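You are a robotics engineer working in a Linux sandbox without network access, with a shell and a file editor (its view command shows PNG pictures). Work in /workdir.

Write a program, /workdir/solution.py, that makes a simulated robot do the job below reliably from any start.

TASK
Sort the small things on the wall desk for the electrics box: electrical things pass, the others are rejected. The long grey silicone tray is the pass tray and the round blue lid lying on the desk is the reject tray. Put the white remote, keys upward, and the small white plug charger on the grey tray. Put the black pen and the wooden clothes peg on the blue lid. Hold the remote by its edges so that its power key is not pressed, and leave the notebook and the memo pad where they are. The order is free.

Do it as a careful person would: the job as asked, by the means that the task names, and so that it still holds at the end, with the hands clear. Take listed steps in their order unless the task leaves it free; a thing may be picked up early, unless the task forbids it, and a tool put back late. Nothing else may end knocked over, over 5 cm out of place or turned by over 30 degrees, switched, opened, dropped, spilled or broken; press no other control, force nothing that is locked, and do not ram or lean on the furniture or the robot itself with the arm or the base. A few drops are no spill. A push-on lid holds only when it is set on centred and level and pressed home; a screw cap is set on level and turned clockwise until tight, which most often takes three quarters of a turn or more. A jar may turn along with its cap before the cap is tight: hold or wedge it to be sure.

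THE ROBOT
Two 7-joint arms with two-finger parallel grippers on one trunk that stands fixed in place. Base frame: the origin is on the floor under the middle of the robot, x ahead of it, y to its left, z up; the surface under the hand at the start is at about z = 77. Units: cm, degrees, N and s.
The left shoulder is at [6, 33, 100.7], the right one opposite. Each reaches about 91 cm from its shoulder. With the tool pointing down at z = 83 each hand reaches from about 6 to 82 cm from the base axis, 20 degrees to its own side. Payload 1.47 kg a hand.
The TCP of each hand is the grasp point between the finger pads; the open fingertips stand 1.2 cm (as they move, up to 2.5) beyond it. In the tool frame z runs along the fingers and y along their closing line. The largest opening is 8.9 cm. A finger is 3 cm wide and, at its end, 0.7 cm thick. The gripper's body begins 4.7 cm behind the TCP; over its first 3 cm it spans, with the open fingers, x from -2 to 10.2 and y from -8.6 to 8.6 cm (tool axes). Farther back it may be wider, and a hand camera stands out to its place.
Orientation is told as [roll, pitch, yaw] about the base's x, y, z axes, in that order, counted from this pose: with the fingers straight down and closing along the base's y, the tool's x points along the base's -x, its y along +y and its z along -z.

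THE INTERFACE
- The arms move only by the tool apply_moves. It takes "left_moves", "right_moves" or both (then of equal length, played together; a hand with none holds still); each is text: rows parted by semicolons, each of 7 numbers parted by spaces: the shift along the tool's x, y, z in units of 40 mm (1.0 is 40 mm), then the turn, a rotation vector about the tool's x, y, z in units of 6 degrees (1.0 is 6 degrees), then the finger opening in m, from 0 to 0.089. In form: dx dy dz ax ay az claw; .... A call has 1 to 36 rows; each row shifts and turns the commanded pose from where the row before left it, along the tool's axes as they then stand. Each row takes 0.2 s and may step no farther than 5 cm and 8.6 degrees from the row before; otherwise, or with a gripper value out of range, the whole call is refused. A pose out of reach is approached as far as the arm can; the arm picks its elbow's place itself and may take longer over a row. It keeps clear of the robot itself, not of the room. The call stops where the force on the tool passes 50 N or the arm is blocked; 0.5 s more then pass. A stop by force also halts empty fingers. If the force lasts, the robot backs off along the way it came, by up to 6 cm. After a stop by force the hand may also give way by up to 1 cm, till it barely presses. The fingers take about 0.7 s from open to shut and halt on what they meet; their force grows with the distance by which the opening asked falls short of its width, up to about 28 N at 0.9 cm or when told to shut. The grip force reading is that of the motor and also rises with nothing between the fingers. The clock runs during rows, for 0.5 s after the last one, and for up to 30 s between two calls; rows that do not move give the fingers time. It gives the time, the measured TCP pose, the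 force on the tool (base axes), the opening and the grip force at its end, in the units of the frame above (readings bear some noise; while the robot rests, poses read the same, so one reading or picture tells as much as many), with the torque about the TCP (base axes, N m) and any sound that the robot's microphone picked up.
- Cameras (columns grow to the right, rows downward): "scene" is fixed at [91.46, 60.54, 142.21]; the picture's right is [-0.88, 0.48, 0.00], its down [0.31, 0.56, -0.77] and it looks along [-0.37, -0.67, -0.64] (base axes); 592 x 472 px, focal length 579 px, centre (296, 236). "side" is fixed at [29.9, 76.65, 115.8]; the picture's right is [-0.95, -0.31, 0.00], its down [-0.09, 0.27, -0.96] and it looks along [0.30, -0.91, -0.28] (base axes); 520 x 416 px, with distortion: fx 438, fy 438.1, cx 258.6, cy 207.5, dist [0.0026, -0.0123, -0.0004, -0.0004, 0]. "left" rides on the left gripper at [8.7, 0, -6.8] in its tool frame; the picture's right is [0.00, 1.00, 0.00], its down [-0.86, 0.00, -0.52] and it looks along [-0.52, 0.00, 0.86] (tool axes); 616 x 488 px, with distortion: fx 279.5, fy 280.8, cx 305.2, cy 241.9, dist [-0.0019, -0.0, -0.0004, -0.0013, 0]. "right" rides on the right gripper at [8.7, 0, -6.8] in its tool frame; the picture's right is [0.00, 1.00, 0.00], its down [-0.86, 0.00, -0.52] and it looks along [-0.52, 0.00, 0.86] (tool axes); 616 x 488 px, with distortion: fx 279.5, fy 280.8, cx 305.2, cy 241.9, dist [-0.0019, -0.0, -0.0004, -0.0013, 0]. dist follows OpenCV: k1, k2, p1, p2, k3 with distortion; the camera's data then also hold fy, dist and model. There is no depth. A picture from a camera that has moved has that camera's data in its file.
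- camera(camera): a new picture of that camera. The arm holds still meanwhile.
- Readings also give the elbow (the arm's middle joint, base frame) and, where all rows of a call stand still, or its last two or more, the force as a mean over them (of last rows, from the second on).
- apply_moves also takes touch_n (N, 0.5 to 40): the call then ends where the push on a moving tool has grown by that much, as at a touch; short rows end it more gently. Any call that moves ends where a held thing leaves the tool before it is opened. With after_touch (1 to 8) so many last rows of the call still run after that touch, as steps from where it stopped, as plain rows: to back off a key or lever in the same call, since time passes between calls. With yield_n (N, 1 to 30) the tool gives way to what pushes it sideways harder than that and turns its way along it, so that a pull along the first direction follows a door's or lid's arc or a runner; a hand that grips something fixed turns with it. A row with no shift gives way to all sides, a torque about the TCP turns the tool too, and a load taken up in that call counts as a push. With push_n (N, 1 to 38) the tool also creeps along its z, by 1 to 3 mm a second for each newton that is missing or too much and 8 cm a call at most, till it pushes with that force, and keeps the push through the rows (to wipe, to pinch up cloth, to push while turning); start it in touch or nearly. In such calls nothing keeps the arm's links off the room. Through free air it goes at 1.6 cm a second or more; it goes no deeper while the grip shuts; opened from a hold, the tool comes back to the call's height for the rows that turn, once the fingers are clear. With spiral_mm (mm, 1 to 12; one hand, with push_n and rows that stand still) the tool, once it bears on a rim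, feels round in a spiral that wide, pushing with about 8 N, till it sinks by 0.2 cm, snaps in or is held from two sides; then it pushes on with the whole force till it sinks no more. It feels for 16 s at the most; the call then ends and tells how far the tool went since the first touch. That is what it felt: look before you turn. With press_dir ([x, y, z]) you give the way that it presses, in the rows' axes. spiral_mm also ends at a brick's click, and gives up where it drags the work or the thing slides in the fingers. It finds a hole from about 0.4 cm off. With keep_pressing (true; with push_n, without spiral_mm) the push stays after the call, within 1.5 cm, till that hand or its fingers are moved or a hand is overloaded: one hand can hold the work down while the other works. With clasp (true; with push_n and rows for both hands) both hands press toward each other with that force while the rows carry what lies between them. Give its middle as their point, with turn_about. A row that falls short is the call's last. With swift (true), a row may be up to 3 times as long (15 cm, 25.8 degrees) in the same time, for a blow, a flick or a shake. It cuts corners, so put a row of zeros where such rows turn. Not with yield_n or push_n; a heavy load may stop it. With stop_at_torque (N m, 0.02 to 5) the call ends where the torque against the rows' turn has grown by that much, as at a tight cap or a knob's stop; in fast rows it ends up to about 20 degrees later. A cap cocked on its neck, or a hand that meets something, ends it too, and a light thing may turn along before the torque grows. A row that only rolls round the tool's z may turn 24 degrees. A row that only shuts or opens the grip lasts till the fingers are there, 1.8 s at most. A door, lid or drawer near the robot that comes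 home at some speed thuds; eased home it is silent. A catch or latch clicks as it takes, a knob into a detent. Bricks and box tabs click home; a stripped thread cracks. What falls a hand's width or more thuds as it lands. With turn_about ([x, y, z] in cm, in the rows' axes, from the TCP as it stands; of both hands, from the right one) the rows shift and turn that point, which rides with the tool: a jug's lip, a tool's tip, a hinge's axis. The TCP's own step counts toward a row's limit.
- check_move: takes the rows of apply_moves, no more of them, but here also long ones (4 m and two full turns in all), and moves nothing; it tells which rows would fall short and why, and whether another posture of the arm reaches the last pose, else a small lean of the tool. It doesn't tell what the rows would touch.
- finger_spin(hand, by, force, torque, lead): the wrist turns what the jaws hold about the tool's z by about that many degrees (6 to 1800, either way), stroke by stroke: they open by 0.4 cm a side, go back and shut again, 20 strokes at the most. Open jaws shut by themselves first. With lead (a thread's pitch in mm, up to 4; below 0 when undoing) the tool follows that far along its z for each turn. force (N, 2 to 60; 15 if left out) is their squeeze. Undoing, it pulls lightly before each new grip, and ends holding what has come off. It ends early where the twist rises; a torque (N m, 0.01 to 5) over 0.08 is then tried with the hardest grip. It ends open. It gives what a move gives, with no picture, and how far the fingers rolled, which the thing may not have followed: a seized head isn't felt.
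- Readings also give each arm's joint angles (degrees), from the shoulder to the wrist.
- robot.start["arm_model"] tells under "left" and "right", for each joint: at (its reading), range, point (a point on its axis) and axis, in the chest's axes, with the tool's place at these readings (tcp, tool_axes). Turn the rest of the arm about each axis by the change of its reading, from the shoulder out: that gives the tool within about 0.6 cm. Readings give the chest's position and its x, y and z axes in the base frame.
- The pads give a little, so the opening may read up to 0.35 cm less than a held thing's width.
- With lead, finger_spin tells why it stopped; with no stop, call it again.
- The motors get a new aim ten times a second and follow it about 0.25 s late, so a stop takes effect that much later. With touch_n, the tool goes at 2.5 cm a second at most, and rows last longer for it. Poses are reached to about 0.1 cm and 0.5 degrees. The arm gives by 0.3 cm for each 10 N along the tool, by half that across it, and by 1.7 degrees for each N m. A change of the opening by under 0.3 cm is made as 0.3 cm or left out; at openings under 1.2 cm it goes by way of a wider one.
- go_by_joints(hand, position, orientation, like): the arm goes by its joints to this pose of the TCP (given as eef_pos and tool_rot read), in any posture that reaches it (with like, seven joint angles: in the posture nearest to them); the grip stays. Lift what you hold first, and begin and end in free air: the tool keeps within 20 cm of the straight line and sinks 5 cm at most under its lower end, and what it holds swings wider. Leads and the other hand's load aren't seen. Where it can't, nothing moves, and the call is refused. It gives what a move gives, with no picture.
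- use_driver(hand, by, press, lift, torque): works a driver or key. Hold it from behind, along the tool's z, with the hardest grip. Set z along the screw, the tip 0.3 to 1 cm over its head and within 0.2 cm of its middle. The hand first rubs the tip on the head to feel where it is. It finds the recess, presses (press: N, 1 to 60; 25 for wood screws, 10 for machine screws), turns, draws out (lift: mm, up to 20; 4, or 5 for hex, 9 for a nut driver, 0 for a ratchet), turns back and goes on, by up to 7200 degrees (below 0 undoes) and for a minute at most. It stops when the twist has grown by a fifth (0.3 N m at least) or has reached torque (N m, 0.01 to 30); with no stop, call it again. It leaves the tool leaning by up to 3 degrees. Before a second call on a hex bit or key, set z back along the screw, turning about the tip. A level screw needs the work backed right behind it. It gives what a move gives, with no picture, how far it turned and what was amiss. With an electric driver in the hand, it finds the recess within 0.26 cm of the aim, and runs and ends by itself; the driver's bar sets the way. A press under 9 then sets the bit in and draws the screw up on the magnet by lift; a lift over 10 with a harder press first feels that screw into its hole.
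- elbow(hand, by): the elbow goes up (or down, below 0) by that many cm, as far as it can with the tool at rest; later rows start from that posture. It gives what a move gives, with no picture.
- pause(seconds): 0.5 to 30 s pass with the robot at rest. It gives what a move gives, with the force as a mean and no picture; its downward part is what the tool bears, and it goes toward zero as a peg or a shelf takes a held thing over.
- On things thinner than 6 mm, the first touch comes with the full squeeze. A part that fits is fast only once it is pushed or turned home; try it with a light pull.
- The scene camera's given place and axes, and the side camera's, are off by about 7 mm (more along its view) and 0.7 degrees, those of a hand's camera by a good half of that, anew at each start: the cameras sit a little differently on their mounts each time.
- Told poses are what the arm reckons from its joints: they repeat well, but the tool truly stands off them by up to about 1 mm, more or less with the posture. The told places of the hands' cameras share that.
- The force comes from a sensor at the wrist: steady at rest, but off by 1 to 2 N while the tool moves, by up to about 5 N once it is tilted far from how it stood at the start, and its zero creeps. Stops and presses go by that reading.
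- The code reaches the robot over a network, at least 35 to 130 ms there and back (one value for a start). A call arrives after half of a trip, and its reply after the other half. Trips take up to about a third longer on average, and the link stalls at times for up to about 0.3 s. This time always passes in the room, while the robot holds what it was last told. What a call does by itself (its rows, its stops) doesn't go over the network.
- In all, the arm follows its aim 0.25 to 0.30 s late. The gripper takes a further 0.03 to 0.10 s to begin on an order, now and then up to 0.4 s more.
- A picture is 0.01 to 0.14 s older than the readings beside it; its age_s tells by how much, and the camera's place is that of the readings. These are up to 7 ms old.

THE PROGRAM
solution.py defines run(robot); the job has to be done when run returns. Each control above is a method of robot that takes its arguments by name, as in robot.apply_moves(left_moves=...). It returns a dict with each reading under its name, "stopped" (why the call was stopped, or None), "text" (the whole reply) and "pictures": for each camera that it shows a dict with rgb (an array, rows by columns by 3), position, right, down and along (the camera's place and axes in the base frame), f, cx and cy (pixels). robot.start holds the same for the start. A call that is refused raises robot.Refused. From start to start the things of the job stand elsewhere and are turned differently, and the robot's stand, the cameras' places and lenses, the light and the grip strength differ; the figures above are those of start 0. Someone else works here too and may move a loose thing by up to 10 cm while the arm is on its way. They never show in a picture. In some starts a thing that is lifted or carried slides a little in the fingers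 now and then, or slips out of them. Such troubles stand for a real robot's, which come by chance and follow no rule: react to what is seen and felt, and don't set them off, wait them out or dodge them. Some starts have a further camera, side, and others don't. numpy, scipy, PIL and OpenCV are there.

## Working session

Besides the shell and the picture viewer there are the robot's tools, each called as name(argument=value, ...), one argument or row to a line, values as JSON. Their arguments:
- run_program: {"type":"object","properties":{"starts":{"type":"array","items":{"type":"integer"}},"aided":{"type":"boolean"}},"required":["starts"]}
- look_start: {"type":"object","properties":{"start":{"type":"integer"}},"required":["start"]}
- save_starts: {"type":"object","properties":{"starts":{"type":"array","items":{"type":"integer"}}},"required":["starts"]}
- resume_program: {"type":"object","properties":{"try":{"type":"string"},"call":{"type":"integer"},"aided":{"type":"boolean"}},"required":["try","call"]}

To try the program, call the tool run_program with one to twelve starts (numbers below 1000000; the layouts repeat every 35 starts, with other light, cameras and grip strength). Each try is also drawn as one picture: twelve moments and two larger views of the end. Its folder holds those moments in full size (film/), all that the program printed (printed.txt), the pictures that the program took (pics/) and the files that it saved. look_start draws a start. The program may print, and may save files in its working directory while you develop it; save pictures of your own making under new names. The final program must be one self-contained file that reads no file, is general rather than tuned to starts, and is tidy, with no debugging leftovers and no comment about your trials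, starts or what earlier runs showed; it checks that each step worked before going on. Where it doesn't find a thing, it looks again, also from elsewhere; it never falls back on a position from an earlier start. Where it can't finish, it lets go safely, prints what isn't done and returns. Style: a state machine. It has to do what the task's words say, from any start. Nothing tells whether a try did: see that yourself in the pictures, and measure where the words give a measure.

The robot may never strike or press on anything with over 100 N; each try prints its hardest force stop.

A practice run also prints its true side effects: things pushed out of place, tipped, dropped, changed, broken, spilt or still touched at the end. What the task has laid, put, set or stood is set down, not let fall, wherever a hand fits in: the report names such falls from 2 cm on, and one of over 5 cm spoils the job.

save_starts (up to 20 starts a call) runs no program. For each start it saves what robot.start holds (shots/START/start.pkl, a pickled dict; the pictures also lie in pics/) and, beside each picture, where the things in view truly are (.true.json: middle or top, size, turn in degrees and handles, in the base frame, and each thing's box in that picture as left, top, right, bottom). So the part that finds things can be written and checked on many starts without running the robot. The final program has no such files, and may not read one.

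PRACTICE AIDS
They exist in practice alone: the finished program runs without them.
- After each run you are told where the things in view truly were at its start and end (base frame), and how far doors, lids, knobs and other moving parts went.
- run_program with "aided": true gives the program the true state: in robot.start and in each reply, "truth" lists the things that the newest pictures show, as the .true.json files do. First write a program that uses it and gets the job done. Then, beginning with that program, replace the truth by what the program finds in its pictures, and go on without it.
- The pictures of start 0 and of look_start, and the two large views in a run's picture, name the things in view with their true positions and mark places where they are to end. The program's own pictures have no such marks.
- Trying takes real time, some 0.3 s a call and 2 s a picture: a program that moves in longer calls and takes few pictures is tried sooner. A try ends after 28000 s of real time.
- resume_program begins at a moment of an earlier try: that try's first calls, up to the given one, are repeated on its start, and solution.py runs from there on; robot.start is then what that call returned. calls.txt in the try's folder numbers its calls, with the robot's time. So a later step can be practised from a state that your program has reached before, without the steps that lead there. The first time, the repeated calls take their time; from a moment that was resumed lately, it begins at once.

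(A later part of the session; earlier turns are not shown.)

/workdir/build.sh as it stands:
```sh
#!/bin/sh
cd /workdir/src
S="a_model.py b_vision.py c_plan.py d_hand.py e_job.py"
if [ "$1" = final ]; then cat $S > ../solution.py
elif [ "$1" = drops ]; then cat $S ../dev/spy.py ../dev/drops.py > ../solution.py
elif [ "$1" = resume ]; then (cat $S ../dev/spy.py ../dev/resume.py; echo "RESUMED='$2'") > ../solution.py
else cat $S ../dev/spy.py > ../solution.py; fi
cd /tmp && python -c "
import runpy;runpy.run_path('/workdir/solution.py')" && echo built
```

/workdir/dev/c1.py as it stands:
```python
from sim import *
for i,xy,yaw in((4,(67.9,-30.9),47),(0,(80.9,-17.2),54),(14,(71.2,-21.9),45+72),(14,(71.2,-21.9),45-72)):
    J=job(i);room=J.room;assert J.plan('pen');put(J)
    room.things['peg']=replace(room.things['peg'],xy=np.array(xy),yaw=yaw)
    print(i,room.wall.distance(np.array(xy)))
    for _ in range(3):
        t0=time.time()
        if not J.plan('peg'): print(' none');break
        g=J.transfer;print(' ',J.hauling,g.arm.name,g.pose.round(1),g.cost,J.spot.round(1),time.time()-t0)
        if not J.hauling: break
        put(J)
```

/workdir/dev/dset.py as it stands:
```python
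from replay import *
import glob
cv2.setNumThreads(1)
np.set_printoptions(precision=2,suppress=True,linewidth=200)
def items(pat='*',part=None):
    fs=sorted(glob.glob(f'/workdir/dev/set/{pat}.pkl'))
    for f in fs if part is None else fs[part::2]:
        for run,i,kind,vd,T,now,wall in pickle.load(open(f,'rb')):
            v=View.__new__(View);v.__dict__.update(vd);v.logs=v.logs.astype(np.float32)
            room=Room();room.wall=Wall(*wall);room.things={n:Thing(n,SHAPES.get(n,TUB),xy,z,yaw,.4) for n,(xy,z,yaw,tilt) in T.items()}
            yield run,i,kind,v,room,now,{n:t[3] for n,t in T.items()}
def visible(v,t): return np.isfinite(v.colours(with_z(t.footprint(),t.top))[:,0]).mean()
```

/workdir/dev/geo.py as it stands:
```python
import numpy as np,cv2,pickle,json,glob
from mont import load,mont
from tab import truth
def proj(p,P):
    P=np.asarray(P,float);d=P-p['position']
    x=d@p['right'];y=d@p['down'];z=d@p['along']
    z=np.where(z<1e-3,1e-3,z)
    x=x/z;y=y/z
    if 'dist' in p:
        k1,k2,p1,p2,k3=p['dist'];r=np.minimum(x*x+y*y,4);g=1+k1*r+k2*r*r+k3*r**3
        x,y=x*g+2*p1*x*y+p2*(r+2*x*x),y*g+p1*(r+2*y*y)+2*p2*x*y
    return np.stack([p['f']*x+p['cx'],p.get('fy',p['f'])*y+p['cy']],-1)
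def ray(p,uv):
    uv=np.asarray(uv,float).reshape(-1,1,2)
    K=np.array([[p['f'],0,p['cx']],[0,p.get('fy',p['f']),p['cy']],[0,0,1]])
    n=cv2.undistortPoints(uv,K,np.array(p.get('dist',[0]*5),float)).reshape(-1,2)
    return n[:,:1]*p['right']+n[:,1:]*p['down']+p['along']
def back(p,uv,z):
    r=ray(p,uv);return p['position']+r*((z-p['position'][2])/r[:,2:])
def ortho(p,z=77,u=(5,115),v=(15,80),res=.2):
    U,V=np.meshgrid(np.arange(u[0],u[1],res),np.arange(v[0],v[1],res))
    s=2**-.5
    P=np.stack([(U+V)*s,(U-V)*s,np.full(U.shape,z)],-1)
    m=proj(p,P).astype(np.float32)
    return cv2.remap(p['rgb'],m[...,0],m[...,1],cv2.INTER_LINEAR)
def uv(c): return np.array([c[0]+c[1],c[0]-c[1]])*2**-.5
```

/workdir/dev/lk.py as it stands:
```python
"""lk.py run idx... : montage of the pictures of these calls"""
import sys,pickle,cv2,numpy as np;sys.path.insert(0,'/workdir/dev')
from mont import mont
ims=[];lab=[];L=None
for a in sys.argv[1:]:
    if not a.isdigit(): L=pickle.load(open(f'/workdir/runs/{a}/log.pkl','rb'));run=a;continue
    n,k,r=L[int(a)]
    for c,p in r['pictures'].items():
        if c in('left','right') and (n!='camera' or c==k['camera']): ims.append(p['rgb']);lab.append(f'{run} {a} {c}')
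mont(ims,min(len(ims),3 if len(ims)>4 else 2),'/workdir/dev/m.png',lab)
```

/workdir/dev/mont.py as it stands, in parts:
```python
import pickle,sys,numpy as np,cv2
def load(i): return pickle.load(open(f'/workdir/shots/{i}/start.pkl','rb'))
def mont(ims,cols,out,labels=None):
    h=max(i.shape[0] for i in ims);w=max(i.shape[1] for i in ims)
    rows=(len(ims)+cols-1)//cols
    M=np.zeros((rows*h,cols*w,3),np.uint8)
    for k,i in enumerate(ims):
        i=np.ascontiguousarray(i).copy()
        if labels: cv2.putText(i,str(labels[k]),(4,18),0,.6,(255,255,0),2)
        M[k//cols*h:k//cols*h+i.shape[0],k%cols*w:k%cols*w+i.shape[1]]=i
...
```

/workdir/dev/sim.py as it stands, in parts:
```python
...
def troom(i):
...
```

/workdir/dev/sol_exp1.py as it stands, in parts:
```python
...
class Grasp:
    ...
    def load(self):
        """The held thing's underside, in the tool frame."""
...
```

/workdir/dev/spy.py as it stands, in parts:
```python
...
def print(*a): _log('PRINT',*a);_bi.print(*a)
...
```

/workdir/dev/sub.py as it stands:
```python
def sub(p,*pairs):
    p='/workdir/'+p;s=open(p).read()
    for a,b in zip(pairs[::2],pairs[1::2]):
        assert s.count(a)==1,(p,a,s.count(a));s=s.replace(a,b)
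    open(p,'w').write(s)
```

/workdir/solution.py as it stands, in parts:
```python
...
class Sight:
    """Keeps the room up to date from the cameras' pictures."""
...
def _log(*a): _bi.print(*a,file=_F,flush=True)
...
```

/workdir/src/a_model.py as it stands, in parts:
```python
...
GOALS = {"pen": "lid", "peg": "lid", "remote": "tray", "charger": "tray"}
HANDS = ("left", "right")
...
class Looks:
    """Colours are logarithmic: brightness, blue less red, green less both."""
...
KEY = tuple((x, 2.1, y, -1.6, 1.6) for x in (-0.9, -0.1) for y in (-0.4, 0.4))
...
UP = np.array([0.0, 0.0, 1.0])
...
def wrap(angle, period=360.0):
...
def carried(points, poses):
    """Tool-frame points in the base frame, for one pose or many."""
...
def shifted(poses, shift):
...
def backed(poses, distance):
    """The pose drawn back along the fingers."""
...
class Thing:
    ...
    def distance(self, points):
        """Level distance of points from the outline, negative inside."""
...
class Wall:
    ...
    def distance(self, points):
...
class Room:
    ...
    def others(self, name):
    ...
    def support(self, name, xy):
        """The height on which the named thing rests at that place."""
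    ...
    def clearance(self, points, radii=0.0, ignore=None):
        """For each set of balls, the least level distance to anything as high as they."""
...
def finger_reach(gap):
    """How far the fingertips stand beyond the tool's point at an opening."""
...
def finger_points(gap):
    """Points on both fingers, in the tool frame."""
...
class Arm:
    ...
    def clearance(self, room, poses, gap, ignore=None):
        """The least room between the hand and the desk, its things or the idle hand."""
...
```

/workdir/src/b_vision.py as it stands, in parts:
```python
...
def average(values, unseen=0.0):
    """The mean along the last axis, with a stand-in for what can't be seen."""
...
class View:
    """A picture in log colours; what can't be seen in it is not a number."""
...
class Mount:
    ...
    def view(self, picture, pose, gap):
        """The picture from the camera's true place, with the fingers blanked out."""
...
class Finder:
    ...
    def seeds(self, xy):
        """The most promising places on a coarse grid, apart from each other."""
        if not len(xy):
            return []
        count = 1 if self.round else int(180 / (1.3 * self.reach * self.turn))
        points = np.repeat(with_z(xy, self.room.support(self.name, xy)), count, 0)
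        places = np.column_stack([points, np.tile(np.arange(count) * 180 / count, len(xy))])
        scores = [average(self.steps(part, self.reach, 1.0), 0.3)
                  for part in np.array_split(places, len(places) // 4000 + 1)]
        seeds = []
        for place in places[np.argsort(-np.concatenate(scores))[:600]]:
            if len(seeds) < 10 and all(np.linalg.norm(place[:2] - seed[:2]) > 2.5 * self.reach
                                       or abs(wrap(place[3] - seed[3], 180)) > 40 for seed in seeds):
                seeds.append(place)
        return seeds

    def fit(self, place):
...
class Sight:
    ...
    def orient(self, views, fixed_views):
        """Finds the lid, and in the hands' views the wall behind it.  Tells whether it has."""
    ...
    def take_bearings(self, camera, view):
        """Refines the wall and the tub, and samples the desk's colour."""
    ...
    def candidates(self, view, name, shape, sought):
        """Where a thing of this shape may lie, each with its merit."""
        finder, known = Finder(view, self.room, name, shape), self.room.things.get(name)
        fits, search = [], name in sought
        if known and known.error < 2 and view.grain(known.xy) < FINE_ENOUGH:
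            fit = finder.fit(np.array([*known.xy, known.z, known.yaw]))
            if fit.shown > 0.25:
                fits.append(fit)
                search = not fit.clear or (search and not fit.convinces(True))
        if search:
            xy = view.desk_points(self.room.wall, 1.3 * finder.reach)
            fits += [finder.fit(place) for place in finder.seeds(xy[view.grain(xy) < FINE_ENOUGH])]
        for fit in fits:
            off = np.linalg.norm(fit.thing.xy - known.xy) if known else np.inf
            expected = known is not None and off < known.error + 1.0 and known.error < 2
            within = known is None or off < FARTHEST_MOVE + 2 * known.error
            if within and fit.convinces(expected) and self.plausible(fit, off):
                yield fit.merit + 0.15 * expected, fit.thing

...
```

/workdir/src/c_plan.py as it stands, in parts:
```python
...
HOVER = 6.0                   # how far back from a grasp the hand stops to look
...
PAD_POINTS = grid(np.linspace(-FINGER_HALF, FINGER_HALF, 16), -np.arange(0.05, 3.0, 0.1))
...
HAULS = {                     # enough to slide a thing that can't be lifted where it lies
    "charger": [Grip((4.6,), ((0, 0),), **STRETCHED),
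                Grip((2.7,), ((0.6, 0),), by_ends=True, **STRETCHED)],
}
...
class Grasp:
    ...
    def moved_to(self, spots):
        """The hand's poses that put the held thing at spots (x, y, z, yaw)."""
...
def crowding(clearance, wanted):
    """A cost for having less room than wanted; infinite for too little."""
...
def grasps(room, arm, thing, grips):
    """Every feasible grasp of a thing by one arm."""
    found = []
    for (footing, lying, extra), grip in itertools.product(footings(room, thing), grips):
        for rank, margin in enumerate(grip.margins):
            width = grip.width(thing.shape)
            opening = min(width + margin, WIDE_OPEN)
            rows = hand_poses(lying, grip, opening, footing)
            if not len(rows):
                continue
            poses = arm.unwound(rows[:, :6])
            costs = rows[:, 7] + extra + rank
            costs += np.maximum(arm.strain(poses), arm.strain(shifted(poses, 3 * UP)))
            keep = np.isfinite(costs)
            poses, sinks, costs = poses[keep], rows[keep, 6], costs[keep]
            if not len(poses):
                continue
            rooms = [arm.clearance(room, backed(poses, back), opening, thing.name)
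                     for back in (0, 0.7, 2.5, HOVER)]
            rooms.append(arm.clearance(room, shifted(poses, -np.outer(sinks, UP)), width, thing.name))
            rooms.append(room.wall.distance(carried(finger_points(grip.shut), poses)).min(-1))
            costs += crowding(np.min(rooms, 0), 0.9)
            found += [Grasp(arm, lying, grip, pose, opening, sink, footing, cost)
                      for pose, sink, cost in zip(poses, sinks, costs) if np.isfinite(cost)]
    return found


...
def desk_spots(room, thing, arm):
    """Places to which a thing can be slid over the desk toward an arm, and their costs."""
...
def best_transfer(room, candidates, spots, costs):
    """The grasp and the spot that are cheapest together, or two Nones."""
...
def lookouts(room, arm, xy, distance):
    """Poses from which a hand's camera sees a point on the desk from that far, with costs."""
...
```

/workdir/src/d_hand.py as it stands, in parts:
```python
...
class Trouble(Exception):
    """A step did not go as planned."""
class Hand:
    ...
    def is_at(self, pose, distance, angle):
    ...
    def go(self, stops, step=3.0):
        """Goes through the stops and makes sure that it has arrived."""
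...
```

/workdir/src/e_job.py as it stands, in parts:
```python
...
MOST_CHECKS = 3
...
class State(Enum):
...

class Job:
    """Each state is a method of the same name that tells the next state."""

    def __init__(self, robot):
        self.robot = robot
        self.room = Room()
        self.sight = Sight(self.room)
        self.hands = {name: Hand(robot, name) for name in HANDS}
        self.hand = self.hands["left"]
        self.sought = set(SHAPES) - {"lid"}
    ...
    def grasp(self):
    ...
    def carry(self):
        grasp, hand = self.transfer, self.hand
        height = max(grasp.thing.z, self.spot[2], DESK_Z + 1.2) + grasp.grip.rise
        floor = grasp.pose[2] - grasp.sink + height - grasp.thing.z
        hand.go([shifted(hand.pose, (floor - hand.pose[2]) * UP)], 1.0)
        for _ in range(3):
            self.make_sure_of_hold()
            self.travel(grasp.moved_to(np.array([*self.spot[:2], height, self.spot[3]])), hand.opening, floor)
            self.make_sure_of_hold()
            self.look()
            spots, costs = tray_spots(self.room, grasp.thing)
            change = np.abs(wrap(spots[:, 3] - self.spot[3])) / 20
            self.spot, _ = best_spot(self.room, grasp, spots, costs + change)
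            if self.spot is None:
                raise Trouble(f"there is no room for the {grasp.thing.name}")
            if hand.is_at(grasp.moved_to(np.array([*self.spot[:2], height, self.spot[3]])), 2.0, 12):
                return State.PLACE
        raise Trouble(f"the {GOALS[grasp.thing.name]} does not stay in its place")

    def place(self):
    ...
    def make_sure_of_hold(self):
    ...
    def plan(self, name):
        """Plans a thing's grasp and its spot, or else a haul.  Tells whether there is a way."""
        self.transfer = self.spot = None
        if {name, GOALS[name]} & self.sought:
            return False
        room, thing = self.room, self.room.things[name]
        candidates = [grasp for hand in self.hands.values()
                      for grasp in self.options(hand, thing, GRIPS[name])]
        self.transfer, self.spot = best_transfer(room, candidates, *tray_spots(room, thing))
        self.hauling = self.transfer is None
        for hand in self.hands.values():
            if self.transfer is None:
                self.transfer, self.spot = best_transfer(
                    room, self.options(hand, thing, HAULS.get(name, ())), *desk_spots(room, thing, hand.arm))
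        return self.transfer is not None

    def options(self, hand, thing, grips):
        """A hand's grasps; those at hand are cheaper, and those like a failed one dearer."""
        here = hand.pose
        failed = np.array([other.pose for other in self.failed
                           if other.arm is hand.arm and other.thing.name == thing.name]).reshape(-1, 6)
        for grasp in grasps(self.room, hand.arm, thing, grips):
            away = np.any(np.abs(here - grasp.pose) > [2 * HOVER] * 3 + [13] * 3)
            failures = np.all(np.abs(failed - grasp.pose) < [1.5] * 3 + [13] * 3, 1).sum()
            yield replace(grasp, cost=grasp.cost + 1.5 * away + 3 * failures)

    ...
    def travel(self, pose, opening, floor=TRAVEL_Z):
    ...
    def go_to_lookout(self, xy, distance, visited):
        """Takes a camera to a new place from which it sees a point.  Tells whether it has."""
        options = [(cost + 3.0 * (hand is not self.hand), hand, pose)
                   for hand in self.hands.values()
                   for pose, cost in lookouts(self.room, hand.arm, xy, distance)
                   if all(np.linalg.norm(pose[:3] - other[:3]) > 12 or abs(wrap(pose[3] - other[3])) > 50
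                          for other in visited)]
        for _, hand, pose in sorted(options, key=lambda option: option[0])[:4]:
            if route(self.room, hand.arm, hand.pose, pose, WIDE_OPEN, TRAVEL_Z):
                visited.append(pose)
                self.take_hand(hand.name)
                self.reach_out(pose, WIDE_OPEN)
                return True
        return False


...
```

save_starts(
  starts=[70,71,72,73,74,75,76,77,78,79,80,81,82,83,84,85,86,87,88,89],
)

```text
shots/70: start.pkl, pics/000_scene.true.json, pics/000_right.true.json, pics/000_left.true.json, pics/000_side.true.json
shots/71: start.pkl, pics/000_scene.true.json, pics/000_right.true.json, pics/000_left.true.json, pics/000_side.true.json
shots/72: start.pkl, pics/000_scene.true.json, pics/000_right.true.json, pics/000_left.true.json, pics/000_side.true.json
shots/73: start.pkl, pics/000_scene.true.json, pics/000_right.true.json, pics/000_left.true.json, pics/000_side.true.json
shots/74: start.pkl, pics/000_scene.true.json, pics/000_right.true.json, pics/000_left.true.json, pics/000_side.true.json
shots/75: start.pkl, pics/000_scene.true.json, pics/000_right.true.json, pics/000_left.true.json, pics/000_side.true.json
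shots/76: start.pkl, pics/000_scene.true.json, pics/000_right.true.json, pics/000_left.true.json, pics/000_side.true.json
shots/77: start.pkl, pics/000_scene.true.json, pics/000_right.true.json, pics/000_left.true.json, pics/000_side.true.json
shots/78: start.pkl, pics/000_scene.true.json, pics/000_right.true.json, pics/000_left.true.json, pics/000_side.true.json
shots/79: start.pkl, pics/000_scene.true.json, pics/000_right.true.json, pics/000_left.true.json, pics/000_side.true.json
shots/80: start.pkl, pics/000_scene.true.json, pics/000_right.true.json, pics/000_left.true.json, pics/000_side.true.json
shots/81: start.pkl, pics/000_scene.true.json, pics/000_right.true.json, pics/000_left.true.json, pics/000_side.true.json
shots/82: start.pkl, pics/000_scene.true.json, pics/000_right.true.json, pics/000_left.true.json, pics/000_side.true.json
shots/83: start.pkl, pics/000_scene.true.json, pics/000_right.true.json, pics/000_left.true.json, pics/000_side.true.json
shots/84: start.pkl, pics/000_scene.true.json, pics/000_right.true.json, pics/000_left.true.json, pics/000_side.true.json
shots/85: start.pkl, pics/000_scene.true.json, pics/000_right.true.json, pics/000_left.true.json, pics/000_side.true.json
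shots/86: start.pkl, pics/000_scene.true.json, pics/000_right.true.json, pics/000_left.true.json, pics/000_side.true.json
shots/87: start.pkl, pics/000_scene.true.json, pics/000_right.true.json, pics/000_left.true.json, pics/000_side.true.json
shots/88: start.pkl, pics/000_scene.true.json, pics/000_right.true.json, pics/000_left.true.json, pics/000_side.true.json
shots/89: start.pkl, pics/000_scene.true.json, pics/000_right.true.json, pics/000_left.true.json, pics/000_side.true.json
```

```bash
cd /workdir/dev && cat > ori.py <<'E'
from sim import *
for i in sorted(int(d.split('/')[-1]) for d in glob.glob('/workdir/shots/*'))[int(sys.argv[1])::2]:
    r=R();r.start=load(i);r.Refused=KeyError;J=Job(r);start=r.start;T=troom(i%35)
    fixed=[View(p) for n,p in start['pictures'].items() if n not in HANDS]
    views=[(h.name,h.view(start)) for h in J.hands.values()]
    ok=J.sight.orient([v for _,v in views],fixed)
    if not ok: print(i,'FAILED',list(start['pictures']));continue
    for c,v in views: J.sight.take_bearings(c,v)
    lid=J.room.things['lid'];t=T.things['lid'];w=J.room.wall
    print(i,len(start['pictures']),'lid err %.1f (%.1f)'%(np.linalg.norm(lid.xy-t.xy),lid.error),'wall yaw %.1f off@lid %.1f'%(w.yaw+45,w.distance(t.xy)-T.wall.distance(t.xy)),'tub' in J.room.things and 'tub' in T.things and np.linalg.norm(J.room.things['tub'].xy-T.things['tub'].xy).round(1),'tub' in J.room.things)
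E
(python ori.py 0 > o0.txt & python ori.py 1 > o1.txt; wait; cat o0.txt o1.txt | sort -n)
```

```text
0 4 lid err 0.5 (0.7) wall yaw 0.5 off@lid -0.1 False False
1 4 lid err 0.9 (0.8) wall yaw 0.8 off@lid -0.4 False False
2 4 lid err 0.7 (0.8) wall yaw 0.5 off@lid -0.7 False False
3 4 lid err 0.8 (0.7) wall yaw -0.2 off@lid -0.6 False False
4 4 lid err 1.3 (1.0) wall yaw -0.3 off@lid -0.6 False False
5 4 lid err 1.1 (1.0) wall yaw -0.7 off@lid -0.1 False False
6 4 lid err 0.1 (0.7) wall yaw 0.4 off@lid -0.6 False False
7 4 lid err 1.6 (0.8) wall yaw -0.2 off@lid 0.1 False False
8 4 lid err 0.8 (0.8) wall yaw -0.2 off@lid -0.0 False False
9 4 lid err 0.8 (0.7) wall yaw 0.7 off@lid -0.3 False False
10 4 lid err 0.3 (0.6) wall yaw 0.3 off@lid -0.4 False False
11 4 lid err 0.2 (0.7) wall yaw 0.5 off@lid -0.1 False False
12 4 lid err 0.6 (0.9) wall yaw -0.6 off@lid 4.5 False False
13 4 lid err 0.4 (1.0) wall yaw -0.2 off@lid -0.6 False False
14 4 lid err 1.6 (0.7) wall yaw -0.4 off@lid 0.0 False False
15 4 lid err 1.7 (0.9) wall yaw -0.5 off@lid -0.4 False False
16 4 lid err 1.3 (0.9) wall yaw 0.3 off@lid -1.1 False False
17 4 lid err 0.2 (0.7) wall yaw 0.6 off@lid 0.2 False False
18 4 lid err 0.9 (0.8) wall yaw 0.9 off@lid -0.8 False False
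19 4 lid err 0.3 (0.7) wall yaw 0.1 off@lid -0.3 False False
70 4 lid err 0.5 (0.7) wall yaw 0.8 off@lid -0.5 False False
71 4 lid err 2.1 (0.7) wall yaw -0.1 off@lid -0.5 False False
72 4 lid err 0.6 (0.7) wall yaw 0.1 off@lid -0.3 False False
73 4 lid err 0.3 (1.0) wall yaw 0.3 off@lid -0.4 False False
74 4 lid err 1.8 (0.8) wall yaw 1.1 off@lid -0.7 False False
75 4 lid err 1.3 (0.9) wall yaw 0.6 off@lid -1.2 False False
76 4 lid err 0.0 (0.9) wall yaw -0.3 off@lid -0.1 False False
77 4 lid err 1.7 (0.8) wall yaw -0.0 off@lid -0.0 False False
78 4 lid err 0.6 (0.9) wall yaw 0.1 off@lid -0.5 False False
79 4 lid err 0.3 (0.6) wall yaw 0.2 off@lid -0.4 False False
80 4 lid err 1.1 (0.6) wall yaw 1.1 off@lid -0.5 False False
81 4 lid err 0.3 (0.9) wall yaw 0.3 off@lid -0.3 False False
82 4 lid err 1.9 (0.7) wall yaw 0.5 off@lid 4.1 False False
83 4 lid err 0.7 (0.8) wall yaw -1.0 off@lid 0.2 False False
84 4 lid err 1.9 (0.6) wall yaw -0.2 off@lid -0.0 False False
85 4 lid err 1.0 (0.9) wall yaw -1.5 off@lid -0.4 False False
86 4 lid err 1.7 (0.8) wall yaw -0.8 off@lid -0.8 False False
87 4 lid err 0.7 (0.8) wall yaw -0.5 off@lid -0.1 False False
88 4 lid err 0.7 (0.8) wall yaw 0.6 off@lid -0.5 False False
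89 4 lid err 1.5 (0.8) wall yaw -0.1 off@lid -0.3 False False
```

```bash
cd /workdir && python - <<'E'
import pickle
S=pickle.load(open('dev/set/010_start12.pkl','rb'));print('layout 12 wall late in its run',S[-1][-1])
E
awk 'length>100{print FILENAME":"FNR": "length": "$0}' src/*.py; python -m pyflakes --version 2>&1 | head -1; python -m flake8 --version 2>&1 | head -1
```

```text
layout 12 wall late in its run (np.float64(-44.61491860167804), np.float64(75.77673095135704))
src/a_model.py:65: 101: KEYED = Looks((0.65, 0.3, 0.02), (0.5, 0.14, 0.04), (4, 2, -1.3), (0.68, 0.1, 0.55), (0.5, 0.5), KEY)
src/a_model.py:225: 101:                     height = np.where(thing.distance(xy) < 0, np.maximum(height, thing.seat), height)
src/b_vision.py:102: 101:             self.evidence += average(np.tanh(np.linalg.norm((one - other) * [3, 1.2, 1.4], axis=-1)))
src/b_vision.py:214: 101:                                        or abs(wrap(place[3] - seed[3], 180)) > 40 for seed in seeds):
src/b_vision.py:344: 101:             found = [pair for shape in shapes for pair in self.candidates(view, name, shape, sought)]
src/c_plan.py:95: 101:         pad = carried(np.insert(PAD_POINTS + [0, finger_reach(width)], 1, side * width / 2, 1), pose)
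src/c_plan.py:149: 102:             rooms.append(arm.clearance(room, shifted(poses, -np.outer(sinks, UP)), width, thing.name))
src/c_plan.py:181: 102:     gaps = [other.distance(outline).min(-1) for other in room.others(thing.name) if other is not tray]
src/c_plan.py:211: 102:     return (spots[order[costs.argmin()]], costs.min()) if np.isfinite(costs.min()) else (None, np.inf)
src/e_job.py:125: 102:         tips = carried(finger_points(grasp.opening), np.array([hand.pose, grasp.pose]))[..., 2].min(1)
src/e_job.py:139: 102:         self.hand.go([shifted(self.hand.pose, [*(self.spot[:2] - self.transfer.thing.xy), 0.1])], 0.7)
src/e_job.py:151: 110:             self.travel(grasp.moved_to(np.array([*self.spot[:2], height, self.spot[3]])), hand.opening, floor)
src/e_job.py:159: 101:             if hand.is_at(grasp.moved_to(np.array([*self.spot[:2], height, self.spot[3]])), 2.0, 12):
src/e_job.py:204: 109:         return State.REPORT if len(self.placed) == len(GOALS) or self.checks >= MOST_CHECKS else State.CHOOSE
src/e_job.py:231: 103:         self.room.things[thing.name] = replace(thing, z=float(self.room.support(thing.name, thing.xy)))
src/e_job.py:275: 109:                     room, self.options(hand, thing, HAULS.get(name, ())), *desk_spots(room, thing, hand.arm))
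src/e_job.py:282: 103:                            if other.arm is hand.arm and other.thing.name == thing.name]).reshape(-1, 6)
src/e_job.py:320: 105:                    if all(np.linalg.norm(pose[:3] - other[:3]) > 12 or abs(wrap(pose[3] - other[3])) > 50
python3.13: No module named pyflakes
python3.13: No module named flake8
```

```bash
cd /workdir/dev && sed -i 's/12:70.8/12:75.8/' sim.py && python - <<'E'
from sub import sub
sub('src/a_model.py',
'''KEYED = Looks((0.65, 0.3, 0.02), (0.5, 0.14, 0.04), (4, 2, -1.3), (0.68, 0.1, 0.55), (0.5, 0.5), KEY)
''','''KEYED = Looks((0.65, 0.3, 0.02), (0.5, 0.14, 0.04), (4, 2, -1.3), (0.68, 0.1, 0.55), (0.5, 0.5),
              KEY)
''',
'''                    height = np.where(thing.distance(xy) < 0, np.maximum(height, thing.seat), height)
''','''                    height = np.maximum(height, np.where(thing.distance(xy) < 0, thing.seat, 0))
''')
sub('src/b_vision.py',
'''            self.evidence += average(np.tanh(np.linalg.norm((one - other) * [3, 1.2, 1.4], axis=-1)))
''','''            change = np.linalg.norm((one - other) * [3, 1.2, 1.4], axis=-1)
            self.evidence += average(np.tanh(change))
''',
'''            if len(seeds) < 10 and all(np.linalg.norm(place[:2] - seed[:2]) > 2.5 * self.reach
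                                       or abs(wrap(place[3] - seed[3], 180)) > 40 for seed in seeds):
                seeds.append(place)
''','''            if len(seeds) < 10 and all(np.linalg.norm(place[:2] - seed[:2]) > 2.5 * self.reach
                                       or abs(wrap(place[3] - seed[3], 180)) > 40
                                       for seed in seeds):
                seeds.append(place)
''',
'''            found = [pair for shape in shapes for pair in self.candidates(view, name, shape, sought)]
''','''            found = [pair for shape in shapes
                     for pair in self.candidates(view, name, shape, name in sought)]
''',
'''        fits, search = [], name in sought
''','''        fits, search = [], sought
''')
sub('src/c_plan.py',
'''        pad = carried(np.insert(PAD_POINTS + [0, finger_reach(width)], 1, side * width / 2, 1), pose)
''','''        pad = np.insert(PAD_POINTS + [0, finger_reach(width)], 1, side * width / 2, axis=1)
        pad = carried(pad, pose)
''',
'''            rooms = [arm.clearance(room, backed(poses, back), opening, thing.name)
                     for back in (0, 0.7, 2.5, HOVER)]
            rooms.append(arm.clearance(room, shifted(poses, -np.outer(sinks, UP)), width, thing.name))
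            rooms.append(room.wall.distance(carried(finger_points(grip.shut), poses)).min(-1))
            costs += crowding(np.min(rooms, 0), 0.9)
''','''            coming = [arm.clearance(room, backed(poses, back), opening, thing.name)
                      for back in (0, 0.7, 2.5, HOVER)]
            holding = arm.clearance(room, shifted(poses, -np.outer(sinks, UP)), width, thing.name)
            missing = room.wall.distance(carried(finger_points(grip.shut), poses)).min(-1)
            costs += crowding(np.min([*coming, holding, missing], 0), 0.9)
''',
'''    gaps = [other.distance(outline).min(-1) for other in room.others(thing.name) if other is not tray]
    costs += crowding(np.min(gaps + [room.wall.distance(outline).min(-1)], 0) - 0.3, 2.0)
''','''    gaps = [other.distance(outline).min(-1) for other in (*room.others(thing.name), room.wall)
            if other is not tray]
    costs += crowding(np.min(gaps, 0) - 0.3, 2.0)
''',
'''    return (spots[order[costs.argmin()]], costs.min()) if np.isfinite(costs.min()) else (None, np.inf)
''','''    return spots[order[costs.argmin()]] if np.isfinite(costs.min()) else None, costs.min()
''')
sub('src/e_job.py',
'''        tips = carried(finger_points(grasp.opening), np.array([hand.pose, grasp.pose]))[..., 2].min(1)
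        if not touched or tips[0] > grasp.footing + 0.45:
            raise Trouble(f"the fingers did not come down beside the {name}")
        level = hand.pose[2] + tips[1] - grasp.footing - grasp.sink + 0.03
''','''        felt, planned = (carried(finger_points(grasp.opening), pose)[:, 2].min() - grasp.footing
                         for pose in (hand.pose, grasp.pose))
        if not touched or felt > 0.45:
            raise Trouble(f"the fingers did not come down beside the {name}")
        level = hand.pose[2] + planned - grasp.sink + 0.03
''',
'''        self.hand.go([shifted(self.hand.pose, [*(self.spot[:2] - self.transfer.thing.xy), 0.1])], 0.7)
''','''        way = self.spot[:2] - self.transfer.thing.xy
        self.hand.go([shifted(self.hand.pose, [*way, 0.1])], 0.7)
''',
'''        hand.go([shifted(hand.pose, (floor - hand.pose[2]) * UP)], 1.0)
        for _ in range(3):
            self.make_sure_of_hold()
            self.travel(grasp.moved_to(np.array([*self.spot[:2], height, self.spot[3]])), hand.opening, floor)
''','''
        def over(spot):
            return grasp.moved_to(np.array([*spot[:2], height, spot[3]]))

        hand.go([shifted(hand.pose, (floor - hand.pose[2]) * UP)], 1.0)
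        for _ in range(3):
            self.make_sure_of_hold()
            self.travel(over(self.spot), hand.opening, floor)
''',
'''            if hand.is_at(grasp.moved_to(np.array([*self.spot[:2], height, self.spot[3]])), 2.0, 12):
''','''            if hand.is_at(over(self.spot), 2.0, 12):
''',
'''        return State.REPORT if len(self.placed) == len(GOALS) or self.checks >= MOST_CHECKS else State.CHOOSE
''','''        if self.placed == set(GOALS) or self.checks >= MOST_CHECKS:
            return State.REPORT
        return State.CHOOSE
''',
'''        self.room.things[thing.name] = replace(thing, z=float(self.room.support(thing.name, thing.xy)))
''','''        support = float(self.room.support(thing.name, thing.xy))
        self.room.things[thing.name] = replace(thing, z=support)
''',
'''                self.transfer, self.spot = best_transfer(
                    room, self.options(hand, thing, HAULS.get(name, ())), *desk_spots(room, thing, hand.arm))
''','''                candidates = self.options(hand, thing, HAULS.get(name, ()))
                spots, costs = desk_spots(room, thing, hand.arm)
                self.transfer, self.spot = best_transfer(room, candidates, spots, costs)
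''',
'''        failed = np.array([other.pose for other in self.failed
                           if other.arm is hand.arm and other.thing.name == thing.name]).reshape(-1, 6)
''','''        failed = np.reshape([other.pose for other in self.failed
                             if other.arm is hand.arm and other.thing.name == thing.name], (-1, 6))
''',
'''        options = [(cost + 3.0 * (hand is not self.hand), hand, pose)
                   for hand in self.hands.values()
                   for pose, cost in lookouts(self.room, hand.arm, xy, distance)
                   if all(np.linalg.norm(pose[:3] - other[:3]) > 12 or abs(wrap(pose[3] - other[3])) > 50
                          for other in visited)]
''','''        options = [(cost + 3.0 * (hand is not self.hand), hand, pose)
                   for hand in self.hands.values()
                   for pose, cost in lookouts(self.room, hand.arm, xy, distance)
                   if all(apart(pose, other) for other in visited)]
''',
'''class Job:
''','''def apart(pose, other):
    """Whether a hand's camera has a new view from a pose, after the other."""
    return np.linalg.norm(pose[:3] - other[:3]) > 12 or abs(wrap(pose[3] - other[3])) > 50


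class Job:
''')
E
cd .. && awk 'length>100{print FILENAME":"FNR": "length": "$0}' src/*.py; sh build.sh; cd dev; python c1.py
```

```text
built
4 0.8228355337246427
 none
0 1.3178102805552214
 none
14 4.968358671532414
  False right [ 70.5 -21.   81.1 -63.   35.    5. ] 9.012917312106335 [ 74.2 -11.4  77.9 200. ] 1.8202776908874512
14 4.968358671532414
 none
```

```bash
cd /workdir && cat > dev/fallback.py <<'E'

# dev only: ORIENT is made to fail a few times, and must then succeed on the later views alone
_orient=Sight.orient
def _late(s,views,fixed):
    k=1+int(np.nansum(views[0].logs[...,0]))%6
    _log('  orient',len(views)-2,'of',k)
    return len(views)-2>=k and _orient(s,views[2:],[])
Sight.orient=_late
E
sh build.sh && cat dev/fallback.py >> solution.py
```

```text
built
```

run_program(
  starts=[43,44,45,46,47,48],
  aided=true,
)

```text
start 43: the program ran to its end; ended at 20 s after 12 calls; force stops 0; side effects: none; picture: runs/016_start43/film.png
truly, at the start (base frame, cm): air conditioner remote middle [57.3, 11.3, 79.1], turned -45.0 degrees; silicone iron rest middle [44.1, -10.1, 77.6], turned 45.0 degrees; pen middle [64.6, 11.1, 78.7], turned -55.0 degrees; blue tub lid middle [70.6, -9.7, 77.5], turned -45.0 degrees; clothes peg middle [59.8, -30.1, 77.5], turned -73.0 degrees; plug charger middle [86.5, 27.6, 78.2], turned -88.0 degrees; power key middle [56.9, 11.0, 80.2], slid to -0.0 (shut 0.0, open 0.2); peg jaw middle [60.6, -30.3, 77.5], turned to -0.0 degrees (shut 0.0, open 15.0); notebook middle [60.9, 7.7, 77.6], turned -51.0 degrees; memo pad middle [57.3, -0.7, 78.6], turned -69.0 degrees; right desk drawer middle [62.7, 2.9, 68.0], slid to 0.0 (shut 0.0, open 28.0)
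truly, at the end (base frame, cm): air conditioner remote middle [57.3, 11.3, 79.1], turned -45.0 degrees; silicone iron rest middle [44.1, -10.1, 77.6], turned 45.0 degrees; pen middle [64.6, 11.1, 78.7], turned -55.0 degrees; blue tub lid middle [70.6, -9.7, 77.5], turned -45.0 degrees; clothes peg middle [59.8, -30.1, 77.5], turned -73.0 degrees; plug charger middle [86.5, 27.6, 78.2], turned -88.0 degrees; power key middle [56.9, 11.0, 80.2], slid to -0.0 (shut 0.0, open 0.2); peg jaw middle [60.6, -30.3, 77.5], turned to -0.0 degrees (shut 0.0, open 15.0); notebook middle [60.9, 7.7, 77.6], turned -51.0 degrees; memo pad middle [57.3, -0.7, 78.6], turned -69.0 degrees
truly, parts that move: power key slides from 0 (shut) to 2 (open) mm: -0 at the start, -0 to -0 on the way, -0 at the end; peg jaw turns from 0 (shut) to 15 (open) degrees: -0 at the start, -0 to -0 on the way, -0 at the end; right desk drawer slides from 0 (shut) to 280 (open) mm: 0 at the start, 0 to 0 on the way, 0 at the end
Not done: the pen could not be found.
Not done: the peg could not be found.
Not done: the remote could not be found.
Not done: the charger could not be found.

start 44: the program ran to its end; ended at 20 s after 12 calls; force stops 0; side effects: none; picture: runs/016_start44/film.png
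truly, at the start (base frame, cm): air conditioner remote middle [58.1, 17.6, 79.1], turned -45.0 degrees; silicone iron rest middle [44.9, -3.9, 77.6], turned 45.0 degrees; pen middle [65.5, 17.3, 78.7], turned -55.0 degrees; blue tub lid middle [71.4, -3.5, 77.5], turned -45.0 degrees; clothes peg middle [58.4, -23.8, 77.5], turned 97.0 degrees; plug charger middle [76.1, 34.9, 78.2], turned 2.0 degrees; peg jaw middle [57.6, -23.4, 77.5], turned to -0.0 degrees (shut 0.0, open 15.0); power key middle [57.8, 17.2, 80.2], slid to -0.0 (shut 0.0, open 0.2); memo pad middle [58.1, 5.5, 78.6], turned -69.0 degrees; notebook middle [61.8, 13.9, 77.6], turned -51.0 degrees
truly, at the end (base frame, cm): air conditioner remote middle [58.1, 17.6, 79.1], turned -45.0 degrees; silicone iron rest middle [44.9, -3.9, 77.6], turned 45.0 degrees; pen middle [65.5, 17.3, 78.7], turned -55.0 degrees; blue tub lid middle [71.4, -3.5, 77.5], turned -45.0 degrees; clothes peg middle [58.4, -23.8, 77.5], turned 97.0 degrees; plug charger middle [76.1, 34.9, 78.2], turned 2.0 degrees; power key middle [57.8, 17.2, 80.2], slid to -0.0 (shut 0.0, open 0.2); peg jaw middle [57.6, -23.4, 77.5], turned to -0.0 degrees (shut 0.0, open 15.0); notebook middle [61.8, 13.9, 77.6], turned -51.0 degrees; memo pad middle [58.1, 5.5, 78.6], turned -69.0 degrees
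truly, parts that move: peg jaw turns from 0 (shut) to 15 (open) degrees: -0 at the start, -0 to -0 on the way, -0 at the end; power key slides from 0 (shut) to 2 (open) mm: -0 at the start, -0 to -0 on the way, -0 at the end
Not done: the pen could not be found.
Not done: the peg could not be found.
Not done: the remote could not be found.
Not done: the charger could not be found.

start 45: the program ran to its end; ended at 193 s after 91 calls; force stops 0; side effects: none; picture: runs/016_start45/film.png
truly, at the start (base frame, cm): air conditioner remote middle [57.6, 11.0, 79.1], turned -45.0 degrees; silicone iron rest middle [44.4, -10.4, 77.6], turned 45.0 degrees; pen middle [65.0, 10.7, 78.7], turned -55.0 degrees; blue tub lid middle [70.9, -10.1, 77.5], turned -45.0 degrees; clothes peg middle [65.6, -28.5, 77.5], turned -114.0 degrees; plug charger middle [73.5, 24.4, 78.2], turned 100.0 degrees; power key middle [57.3, 10.6, 80.2], slid to -0.0 (shut 0.0, open 0.2); notebook middle [61.3, 7.3, 77.6], turned -51.0 degrees; memo pad middle [57.6, -1.0, 78.6], turned -69.0 degrees; peg jaw middle [66.1, -29.3, 77.5], turned to -0.0 degrees (shut 0.0, open 15.0)
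truly, at the end (base frame, cm): air conditioner remote middle [42.5, -8.3, 78.5], turned -135.0 degrees; silicone iron rest middle [44.4, -10.4, 77.6], turned 45.0 degrees; pen middle [70.6, -10.5, 78.4], turned -60.0 degrees; blue tub lid middle [71.0, -10.1, 77.5], turned -45.0 degrees; clothes peg middle [72.6, -13.3, 78.4], turned 30.0 degrees; plug charger middle [52.0, -16.0, 78.8], turned 46.0 degrees; power key middle [42.1, -7.9, 79.6], slid to -0.0 (shut 0.0, open 0.2); memo pad middle [57.6, -1.0, 78.6], turned -69.0 degrees; notebook middle [61.3, 7.3, 77.6], turned -51.0 degrees; peg jaw middle [72.7, -12.5, 78.4], turned to -0.0 degrees (shut 0.0, open 15.0); right desk drawer middle [62.7, 2.9, 68.0], slid to 0.0 (shut 0.0, open 28.0)
truly, parts that move: power key slides from 0 (shut) to 2 (open) mm: -0 at the start, -0 to -0 on the way, -0 at the end; peg jaw turns from 0 (shut) to 15 (open) degrees: -0 at the start, -0 to -0 on the way, -0 at the end; right desk drawer slides from 0 (shut) to 280 (open) mm: 0 at the start, 0 to 0 on the way, 0 at the end; left desk drawer slides from 0 (shut) to 280 (open) mm: 0 at the start, 0 to 0 on the way, 0 at the end
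Trouble in GRASP: the charger is not where it was

start 46: the program ran to its end; ended at 20 s after 12 calls; force stops 0; side effects: none; picture: runs/016_start46/film.png
truly, at the start (base frame, cm): air conditioner remote middle [55.4, 18.4, 79.1], turned -45.0 degrees; silicone iron rest middle [40.1, -4.0, 77.6], turned -141.0 degrees; pen middle [62.8, 18.1, 78.7], turned -55.0 degrees; blue tub lid middle [68.7, -2.7, 77.5], turned -45.0 degrees; clothes peg middle [61.2, -11.2, 77.5], turned -83.0 degrees; plug charger middle [85.7, 44.9, 78.2], turned 2.0 degrees; memo pad middle [55.4, 6.4, 78.6], turned -69.0 degrees; peg jaw middle [62.0, -11.6, 77.5], turned to -0.0 degrees (shut 0.0, open 15.0); power key middle [55.1, 18.1, 80.2], slid to -0.0 (shut 0.0, open 0.2); notebook middle [59.1, 14.7, 77.6], turned -51.0 degrees; right desk drawer middle [55.6, 10.0, 68.0], slid to 0.0 (shut 0.0, open 28.0)
truly, at the end (base frame, cm): air conditioner remote middle [55.4, 18.4, 79.1], turned -45.0 degrees; silicone iron rest middle [40.1, -4.0, 77.6], turned -141.0 degrees; pen middle [62.8, 18.1, 78.7], turned -55.0 degrees; blue tub lid middle [68.7, -2.7, 77.5], turned -45.0 degrees; clothes peg middle [61.2, -11.2, 77.5], turned -83.0 degrees; plug charger middle [85.7, 44.9, 78.2], turned 2.0 degrees; power key middle [55.1, 18.1, 80.2], slid to -0.0 (shut 0.0, open 0.2); notebook middle [59.1, 14.7, 77.6], turned -51.0 degrees; memo pad middle [55.4, 6.4, 78.6], turned -69.0 degrees; peg jaw middle [62.0, -11.6, 77.5], turned to -0.0 degrees (shut 0.0, open 15.0)
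truly, parts that move: peg jaw turns from 0 (shut) to 15 (open) degrees: -0 at the start, -0 to -0 on the way, -0 at the end; power key slides from 0 (shut) to 2 (open) mm: -0 at the start, -0 to -0 on the way, -0 at the end; right desk drawer slides from 0 (shut) to 280 (open) mm: 0 at the start, 0 to 0 on the way, 0 at the end
Not done: the pen could not be found.
Not done: the peg could not be found.
Not done: the remote could not be found.
Not done: the charger could not be found.

start 47: the program ran to its end; ended at 20 s after 12 calls; force stops 0; side effects: none; picture: runs/016_start47/film.png
truly, at the start (base frame, cm): air conditioner remote middle [60.9, 7.7, 79.1], turned -45.0 degrees; silicone iron rest middle [47.7, -13.8, 77.6], turned 45.0 degrees; pen middle [68.3, 7.4, 78.7], turned -55.0 degrees; blue tub lid middle [74.3, -13.4, 77.5], turned -45.0 degrees; clothes peg middle [58.5, -28.5, 77.5], turned 41.0 degrees; plug charger middle [78.9, 23.8, 78.2], turned 79.0 degrees; peg jaw middle [58.4, -27.7, 77.5], turned to -0.0 degrees (shut 0.0, open 15.0); power key middle [60.6, 7.3, 80.2], slid to -0.0 (shut 0.0, open 0.2); memo pad middle [61.0, -4.4, 78.6], turned -69.0 degrees; notebook middle [64.6, 4.0, 77.6], turned -51.0 degrees; right desk drawer middle [66.3, -0.6, 68.0], slid to 0.0 (shut 0.0, open 28.0)
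truly, at the end (base frame, cm): air conditioner remote middle [60.9, 7.7, 79.1], turned -45.0 degrees; silicone iron rest middle [47.7, -13.8, 77.6], turned 45.0 degrees; pen middle [68.3, 7.4, 78.7], turned -55.0 degrees; blue tub lid middle [74.3, -13.4, 77.5], turned -45.0 degrees; clothes peg middle [58.5, -28.5, 77.5], turned 41.0 degrees; plug charger middle [78.9, 23.8, 78.2], turned 79.0 degrees; peg jaw middle [58.4, -27.7, 77.5], turned to -0.0 degrees (shut 0.0, open 15.0); power key middle [60.6, 7.3, 80.2], slid to -0.0 (shut 0.0, open 0.2); memo pad middle [61.0, -4.4, 78.6], turned -69.0 degrees
truly, parts that move: peg jaw turns from 0 (shut) to 15 (open) degrees: -0 at the start, -0 to -0 on the way, -0 at the end; power key slides from 0 (shut) to 2 (open) mm: -0 at the start, -0 to -0 on the way, -0 at the end; right desk drawer slides from 0 (shut) to 280 (open) mm: 0 at the start, 0 to 0 on the way, 0 at the end
Not done: the pen could not be found.
Not done: the peg could not be found.
Not done: the remote could not be found.
Not done: the charger could not be found.

start 48: the program ran to its end; ended at 20 s after 12 calls; force stops 0; side effects: none; picture: runs/016_start48/film.png
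truly, at the start (base frame, cm): air conditioner remote middle [65.5, 7.3, 79.1], turned -45.0 degrees; silicone iron rest middle [52.3, -14.1, 77.6], turned 45.0 degrees; pen middle [72.9, 7.0, 78.7], turned -55.0 degrees; blue tub lid middle [78.8, -13.8, 77.5], turned -45.0 degrees; clothes peg middle [70.7, -27.2, 77.5], turned -82.0 degrees; plug charger middle [89.9, 27.1, 78.2], turned 44.0 degrees; power key middle [65.2, 7.0, 80.2], slid to -0.0 (shut 0.0, open 0.2); notebook middle [69.2, 3.6, 77.6], turned -51.0 degrees; memo pad middle [65.6, -4.7, 78.6], turned -69.0 degrees; peg jaw middle [71.5, -27.5, 77.5], turned to -0.0 degrees (shut 0.0, open 15.0)
truly, at the end (base frame, cm): air conditioner remote middle [65.5, 7.3, 79.1], turned -45.0 degrees; silicone iron rest middle [52.3, -14.1, 77.6], turned 45.0 degrees; pen middle [72.9, 7.0, 78.7], turned -55.0 degrees; blue tub lid middle [78.8, -13.8, 77.5], turned -45.0 degrees; clothes peg middle [70.7, -27.2, 77.5], turned -82.0 degrees; plug charger middle [89.9, 27.1, 78.2], turned 44.0 degrees; power key middle [65.2, 7.0, 80.2], slid to -0.0 (shut 0.0, open 0.2)
truly, parts that move: power key slides from 0 (shut) to 2 (open) mm: -0 at the start, -0 to -0 on the way, -0 at the end; peg jaw turns from 0 (shut) to 15 (open) degrees: -0 at the start, -0 to -0 on the way, -0 at the end
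Not done: the pen could not be found.
Not done: the peg could not be found.
Not done: the remote could not be found.
Not done: the charger could not be found.
```

```bash
cd /workdir && cut -c1-170 runs/016_start43/dbg.txt; head -22 runs/016_start45/dbg.txt | cut -c1-170; python dev/lk.py 016_start43 2 4 6 8 10 12
```

```text
ORIENT
  orient 0 of 4
   . 1 4.7 left 19 [33.98, 25.03, 105.71] [-0.1, 19.9, 79.9] F [0.0, 0.0, -0.1] gap 8.88 q [42, -44, -29, 137, 0, 80, -81] e [-5, 46, 125] 
  orient 1 of 4
   . 3 9.3 right 19 [33.99, -25.05, 105.75] [-0.1, 20.1, -80.1] F [0.3, 1.6, 0.9] gap 8.88 q [55, -50, -37, 136, -8, 81, -72] e [-3, -51, 123] 
  orient 2 of 4
   . 5 11.8 left 9 [33.99, 24.93, 105.71] [0.2, 20.0, 130.3] F [-0.1, 0.3, -0.3] gap 8.88 q [22, -53, -11, 148, 3, 68, -36] e [-12, 42, 123] 
  orient 3 of 4
   . 7 14.4 right 9 [34.0, -25.03, 105.75] [0.1, 19.9, -130.1] F [0.5, 1.6, 0.1] gap 8.88 q [34, -55, -19, 148, -6, 68, -28] e [-11, -46, 121] 
  orient 4 of 4
   . 9 17.0 left 9 [33.99, 25.04, 105.78] [0.0, 20.0, 179.9] F [0.1, 0.2, -0.3] gap 8.88 q [4, -56, 11, 150, 6, 66, 10] e [-15, 34, 121] 
  orient 5 of 4
   . 11 19.6 right 9 [34.07, -24.94, 105.71] [-0.1, 20.1, -180.0] F [0.9, 0.0, -0.4] gap 8.88 q [15, -55, 4, 150, -3, 66, 19] e [-14, -38, 122] 
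  orient 6 of 4
REPORT
PRINT Not done: the pen could not be found.
PRINT Not done: the peg could not be found.
PRINT Not done: the remote could not be found.
PRINT Not done: the charger could not be found.
ORIENT
  orient 0 of 5
   . 1 4.7 left 19 [33.97, 25.01, 105.65] [0.1, 20.1, 80.0] F [-1.0, 0.0, 0.0] gap 8.88 q [27, -40, -19, 137, 8, 81, -90] e [-7, 41, 127] 
  orient 1 of 5
   . 3 8.8 right 17 [34.02, -25.01, 105.71] [0.0, 20.0, -80.0] F [-0.8, 0.2, -0.1] gap 8.88 q [55, -50, -37, 136, -9, 81, -71] e [-3, -51, 123] 
  orient 2 of 5
   . 5 11.4 left 9 [34.0, 25.02, 105.73] [0.1, 20.0, 129.9] F [-0.4, 0.2, 0.1] gap 8.88 q [10, -52, -3, 148, 12, 69, -45] e [-13, 37, 123] 
  orient 3 of 5
   . 7 13.9 right 9 [33.97, -24.95, 105.67] [-0.1, 20.0, -130.1] F [-0.2, -0.2, 0.2] gap 8.88 q [34, -56, -19, 148, -6, 68, -28] e [-11, -46, 121] 
  orient 4 of 5
   . 9 16.5 left 9 [33.98, 24.99, 105.74] [0.0, 20.2, -179.8] F [-0.2, 0.6, 0.3] gap 8.88 q [-7, -59, 18, 150, 15, 68, 3] e [-16, 29, 120] 
  orient 5 of 5
SURVEY
   . 11 20.0 right 12 [28.11, -30.97, 105.66] [0.1, -0.1, 179.9] F [0.0, 0.2, 0.0] gap 8.88 q [15, -52, -6, 142, -4, 90, 11] e [-13, -39, 123] 
   . 12 23.6 left 15 [55.74, -2.89, 103.48] [-0.3, 20.1, 150.0] F [-0.3, 0.5, 0.1] gap 8.88 q [-4, 16, 46, 98, -18, 52, 18] e [18, 30, 128] 
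  look 13 left lid(0.2 0.1 0) tray(-0.3 -0.1 1) notebook(-0.1 -0.3 0) memo(-0.0 -0.6 -1) remote(0.1 0.0 7) charger(-0.2 0.2 -0) pen(-0.1 0.7 1) peg(-0.1 0.2 -0) | sought 
   . 14 27.8 left 14 [75.48, 21.1, 102.34] [0.1, 29.8, 165.0] F [-0.3, 0.6, 0.0] gap 8.88 q [-19, 29, 36, 86, -20, 41, 6] e [24, 36, 124] 
  look 15 left lid=(0.2 0.1 0) notebook=(-0.1 -0.3 0) charger(-0.2 -0.1 -1) tub(-0.2 0.4 0) | sought | cpu 0.2
CHOOSE
  plan pen  right [65.7, 10.4, 81.0, 35.9, 10.0, 0.0] open 2.8 w 1.0 foot 78.2 cost 1.8 spot [71.1, -10.2, 77.9, 40.0] cpu 0.7
APPROACH
   . 16 33.6 left 21 [27.98, 41.0, 105.73] [0.3, 0.1, -180.0] F [-0.1, 0.2, 0.2] gap 8.88 q [-38, -50, 11, 141, 9, 89, -31] e [-9, 20, 123] 
```

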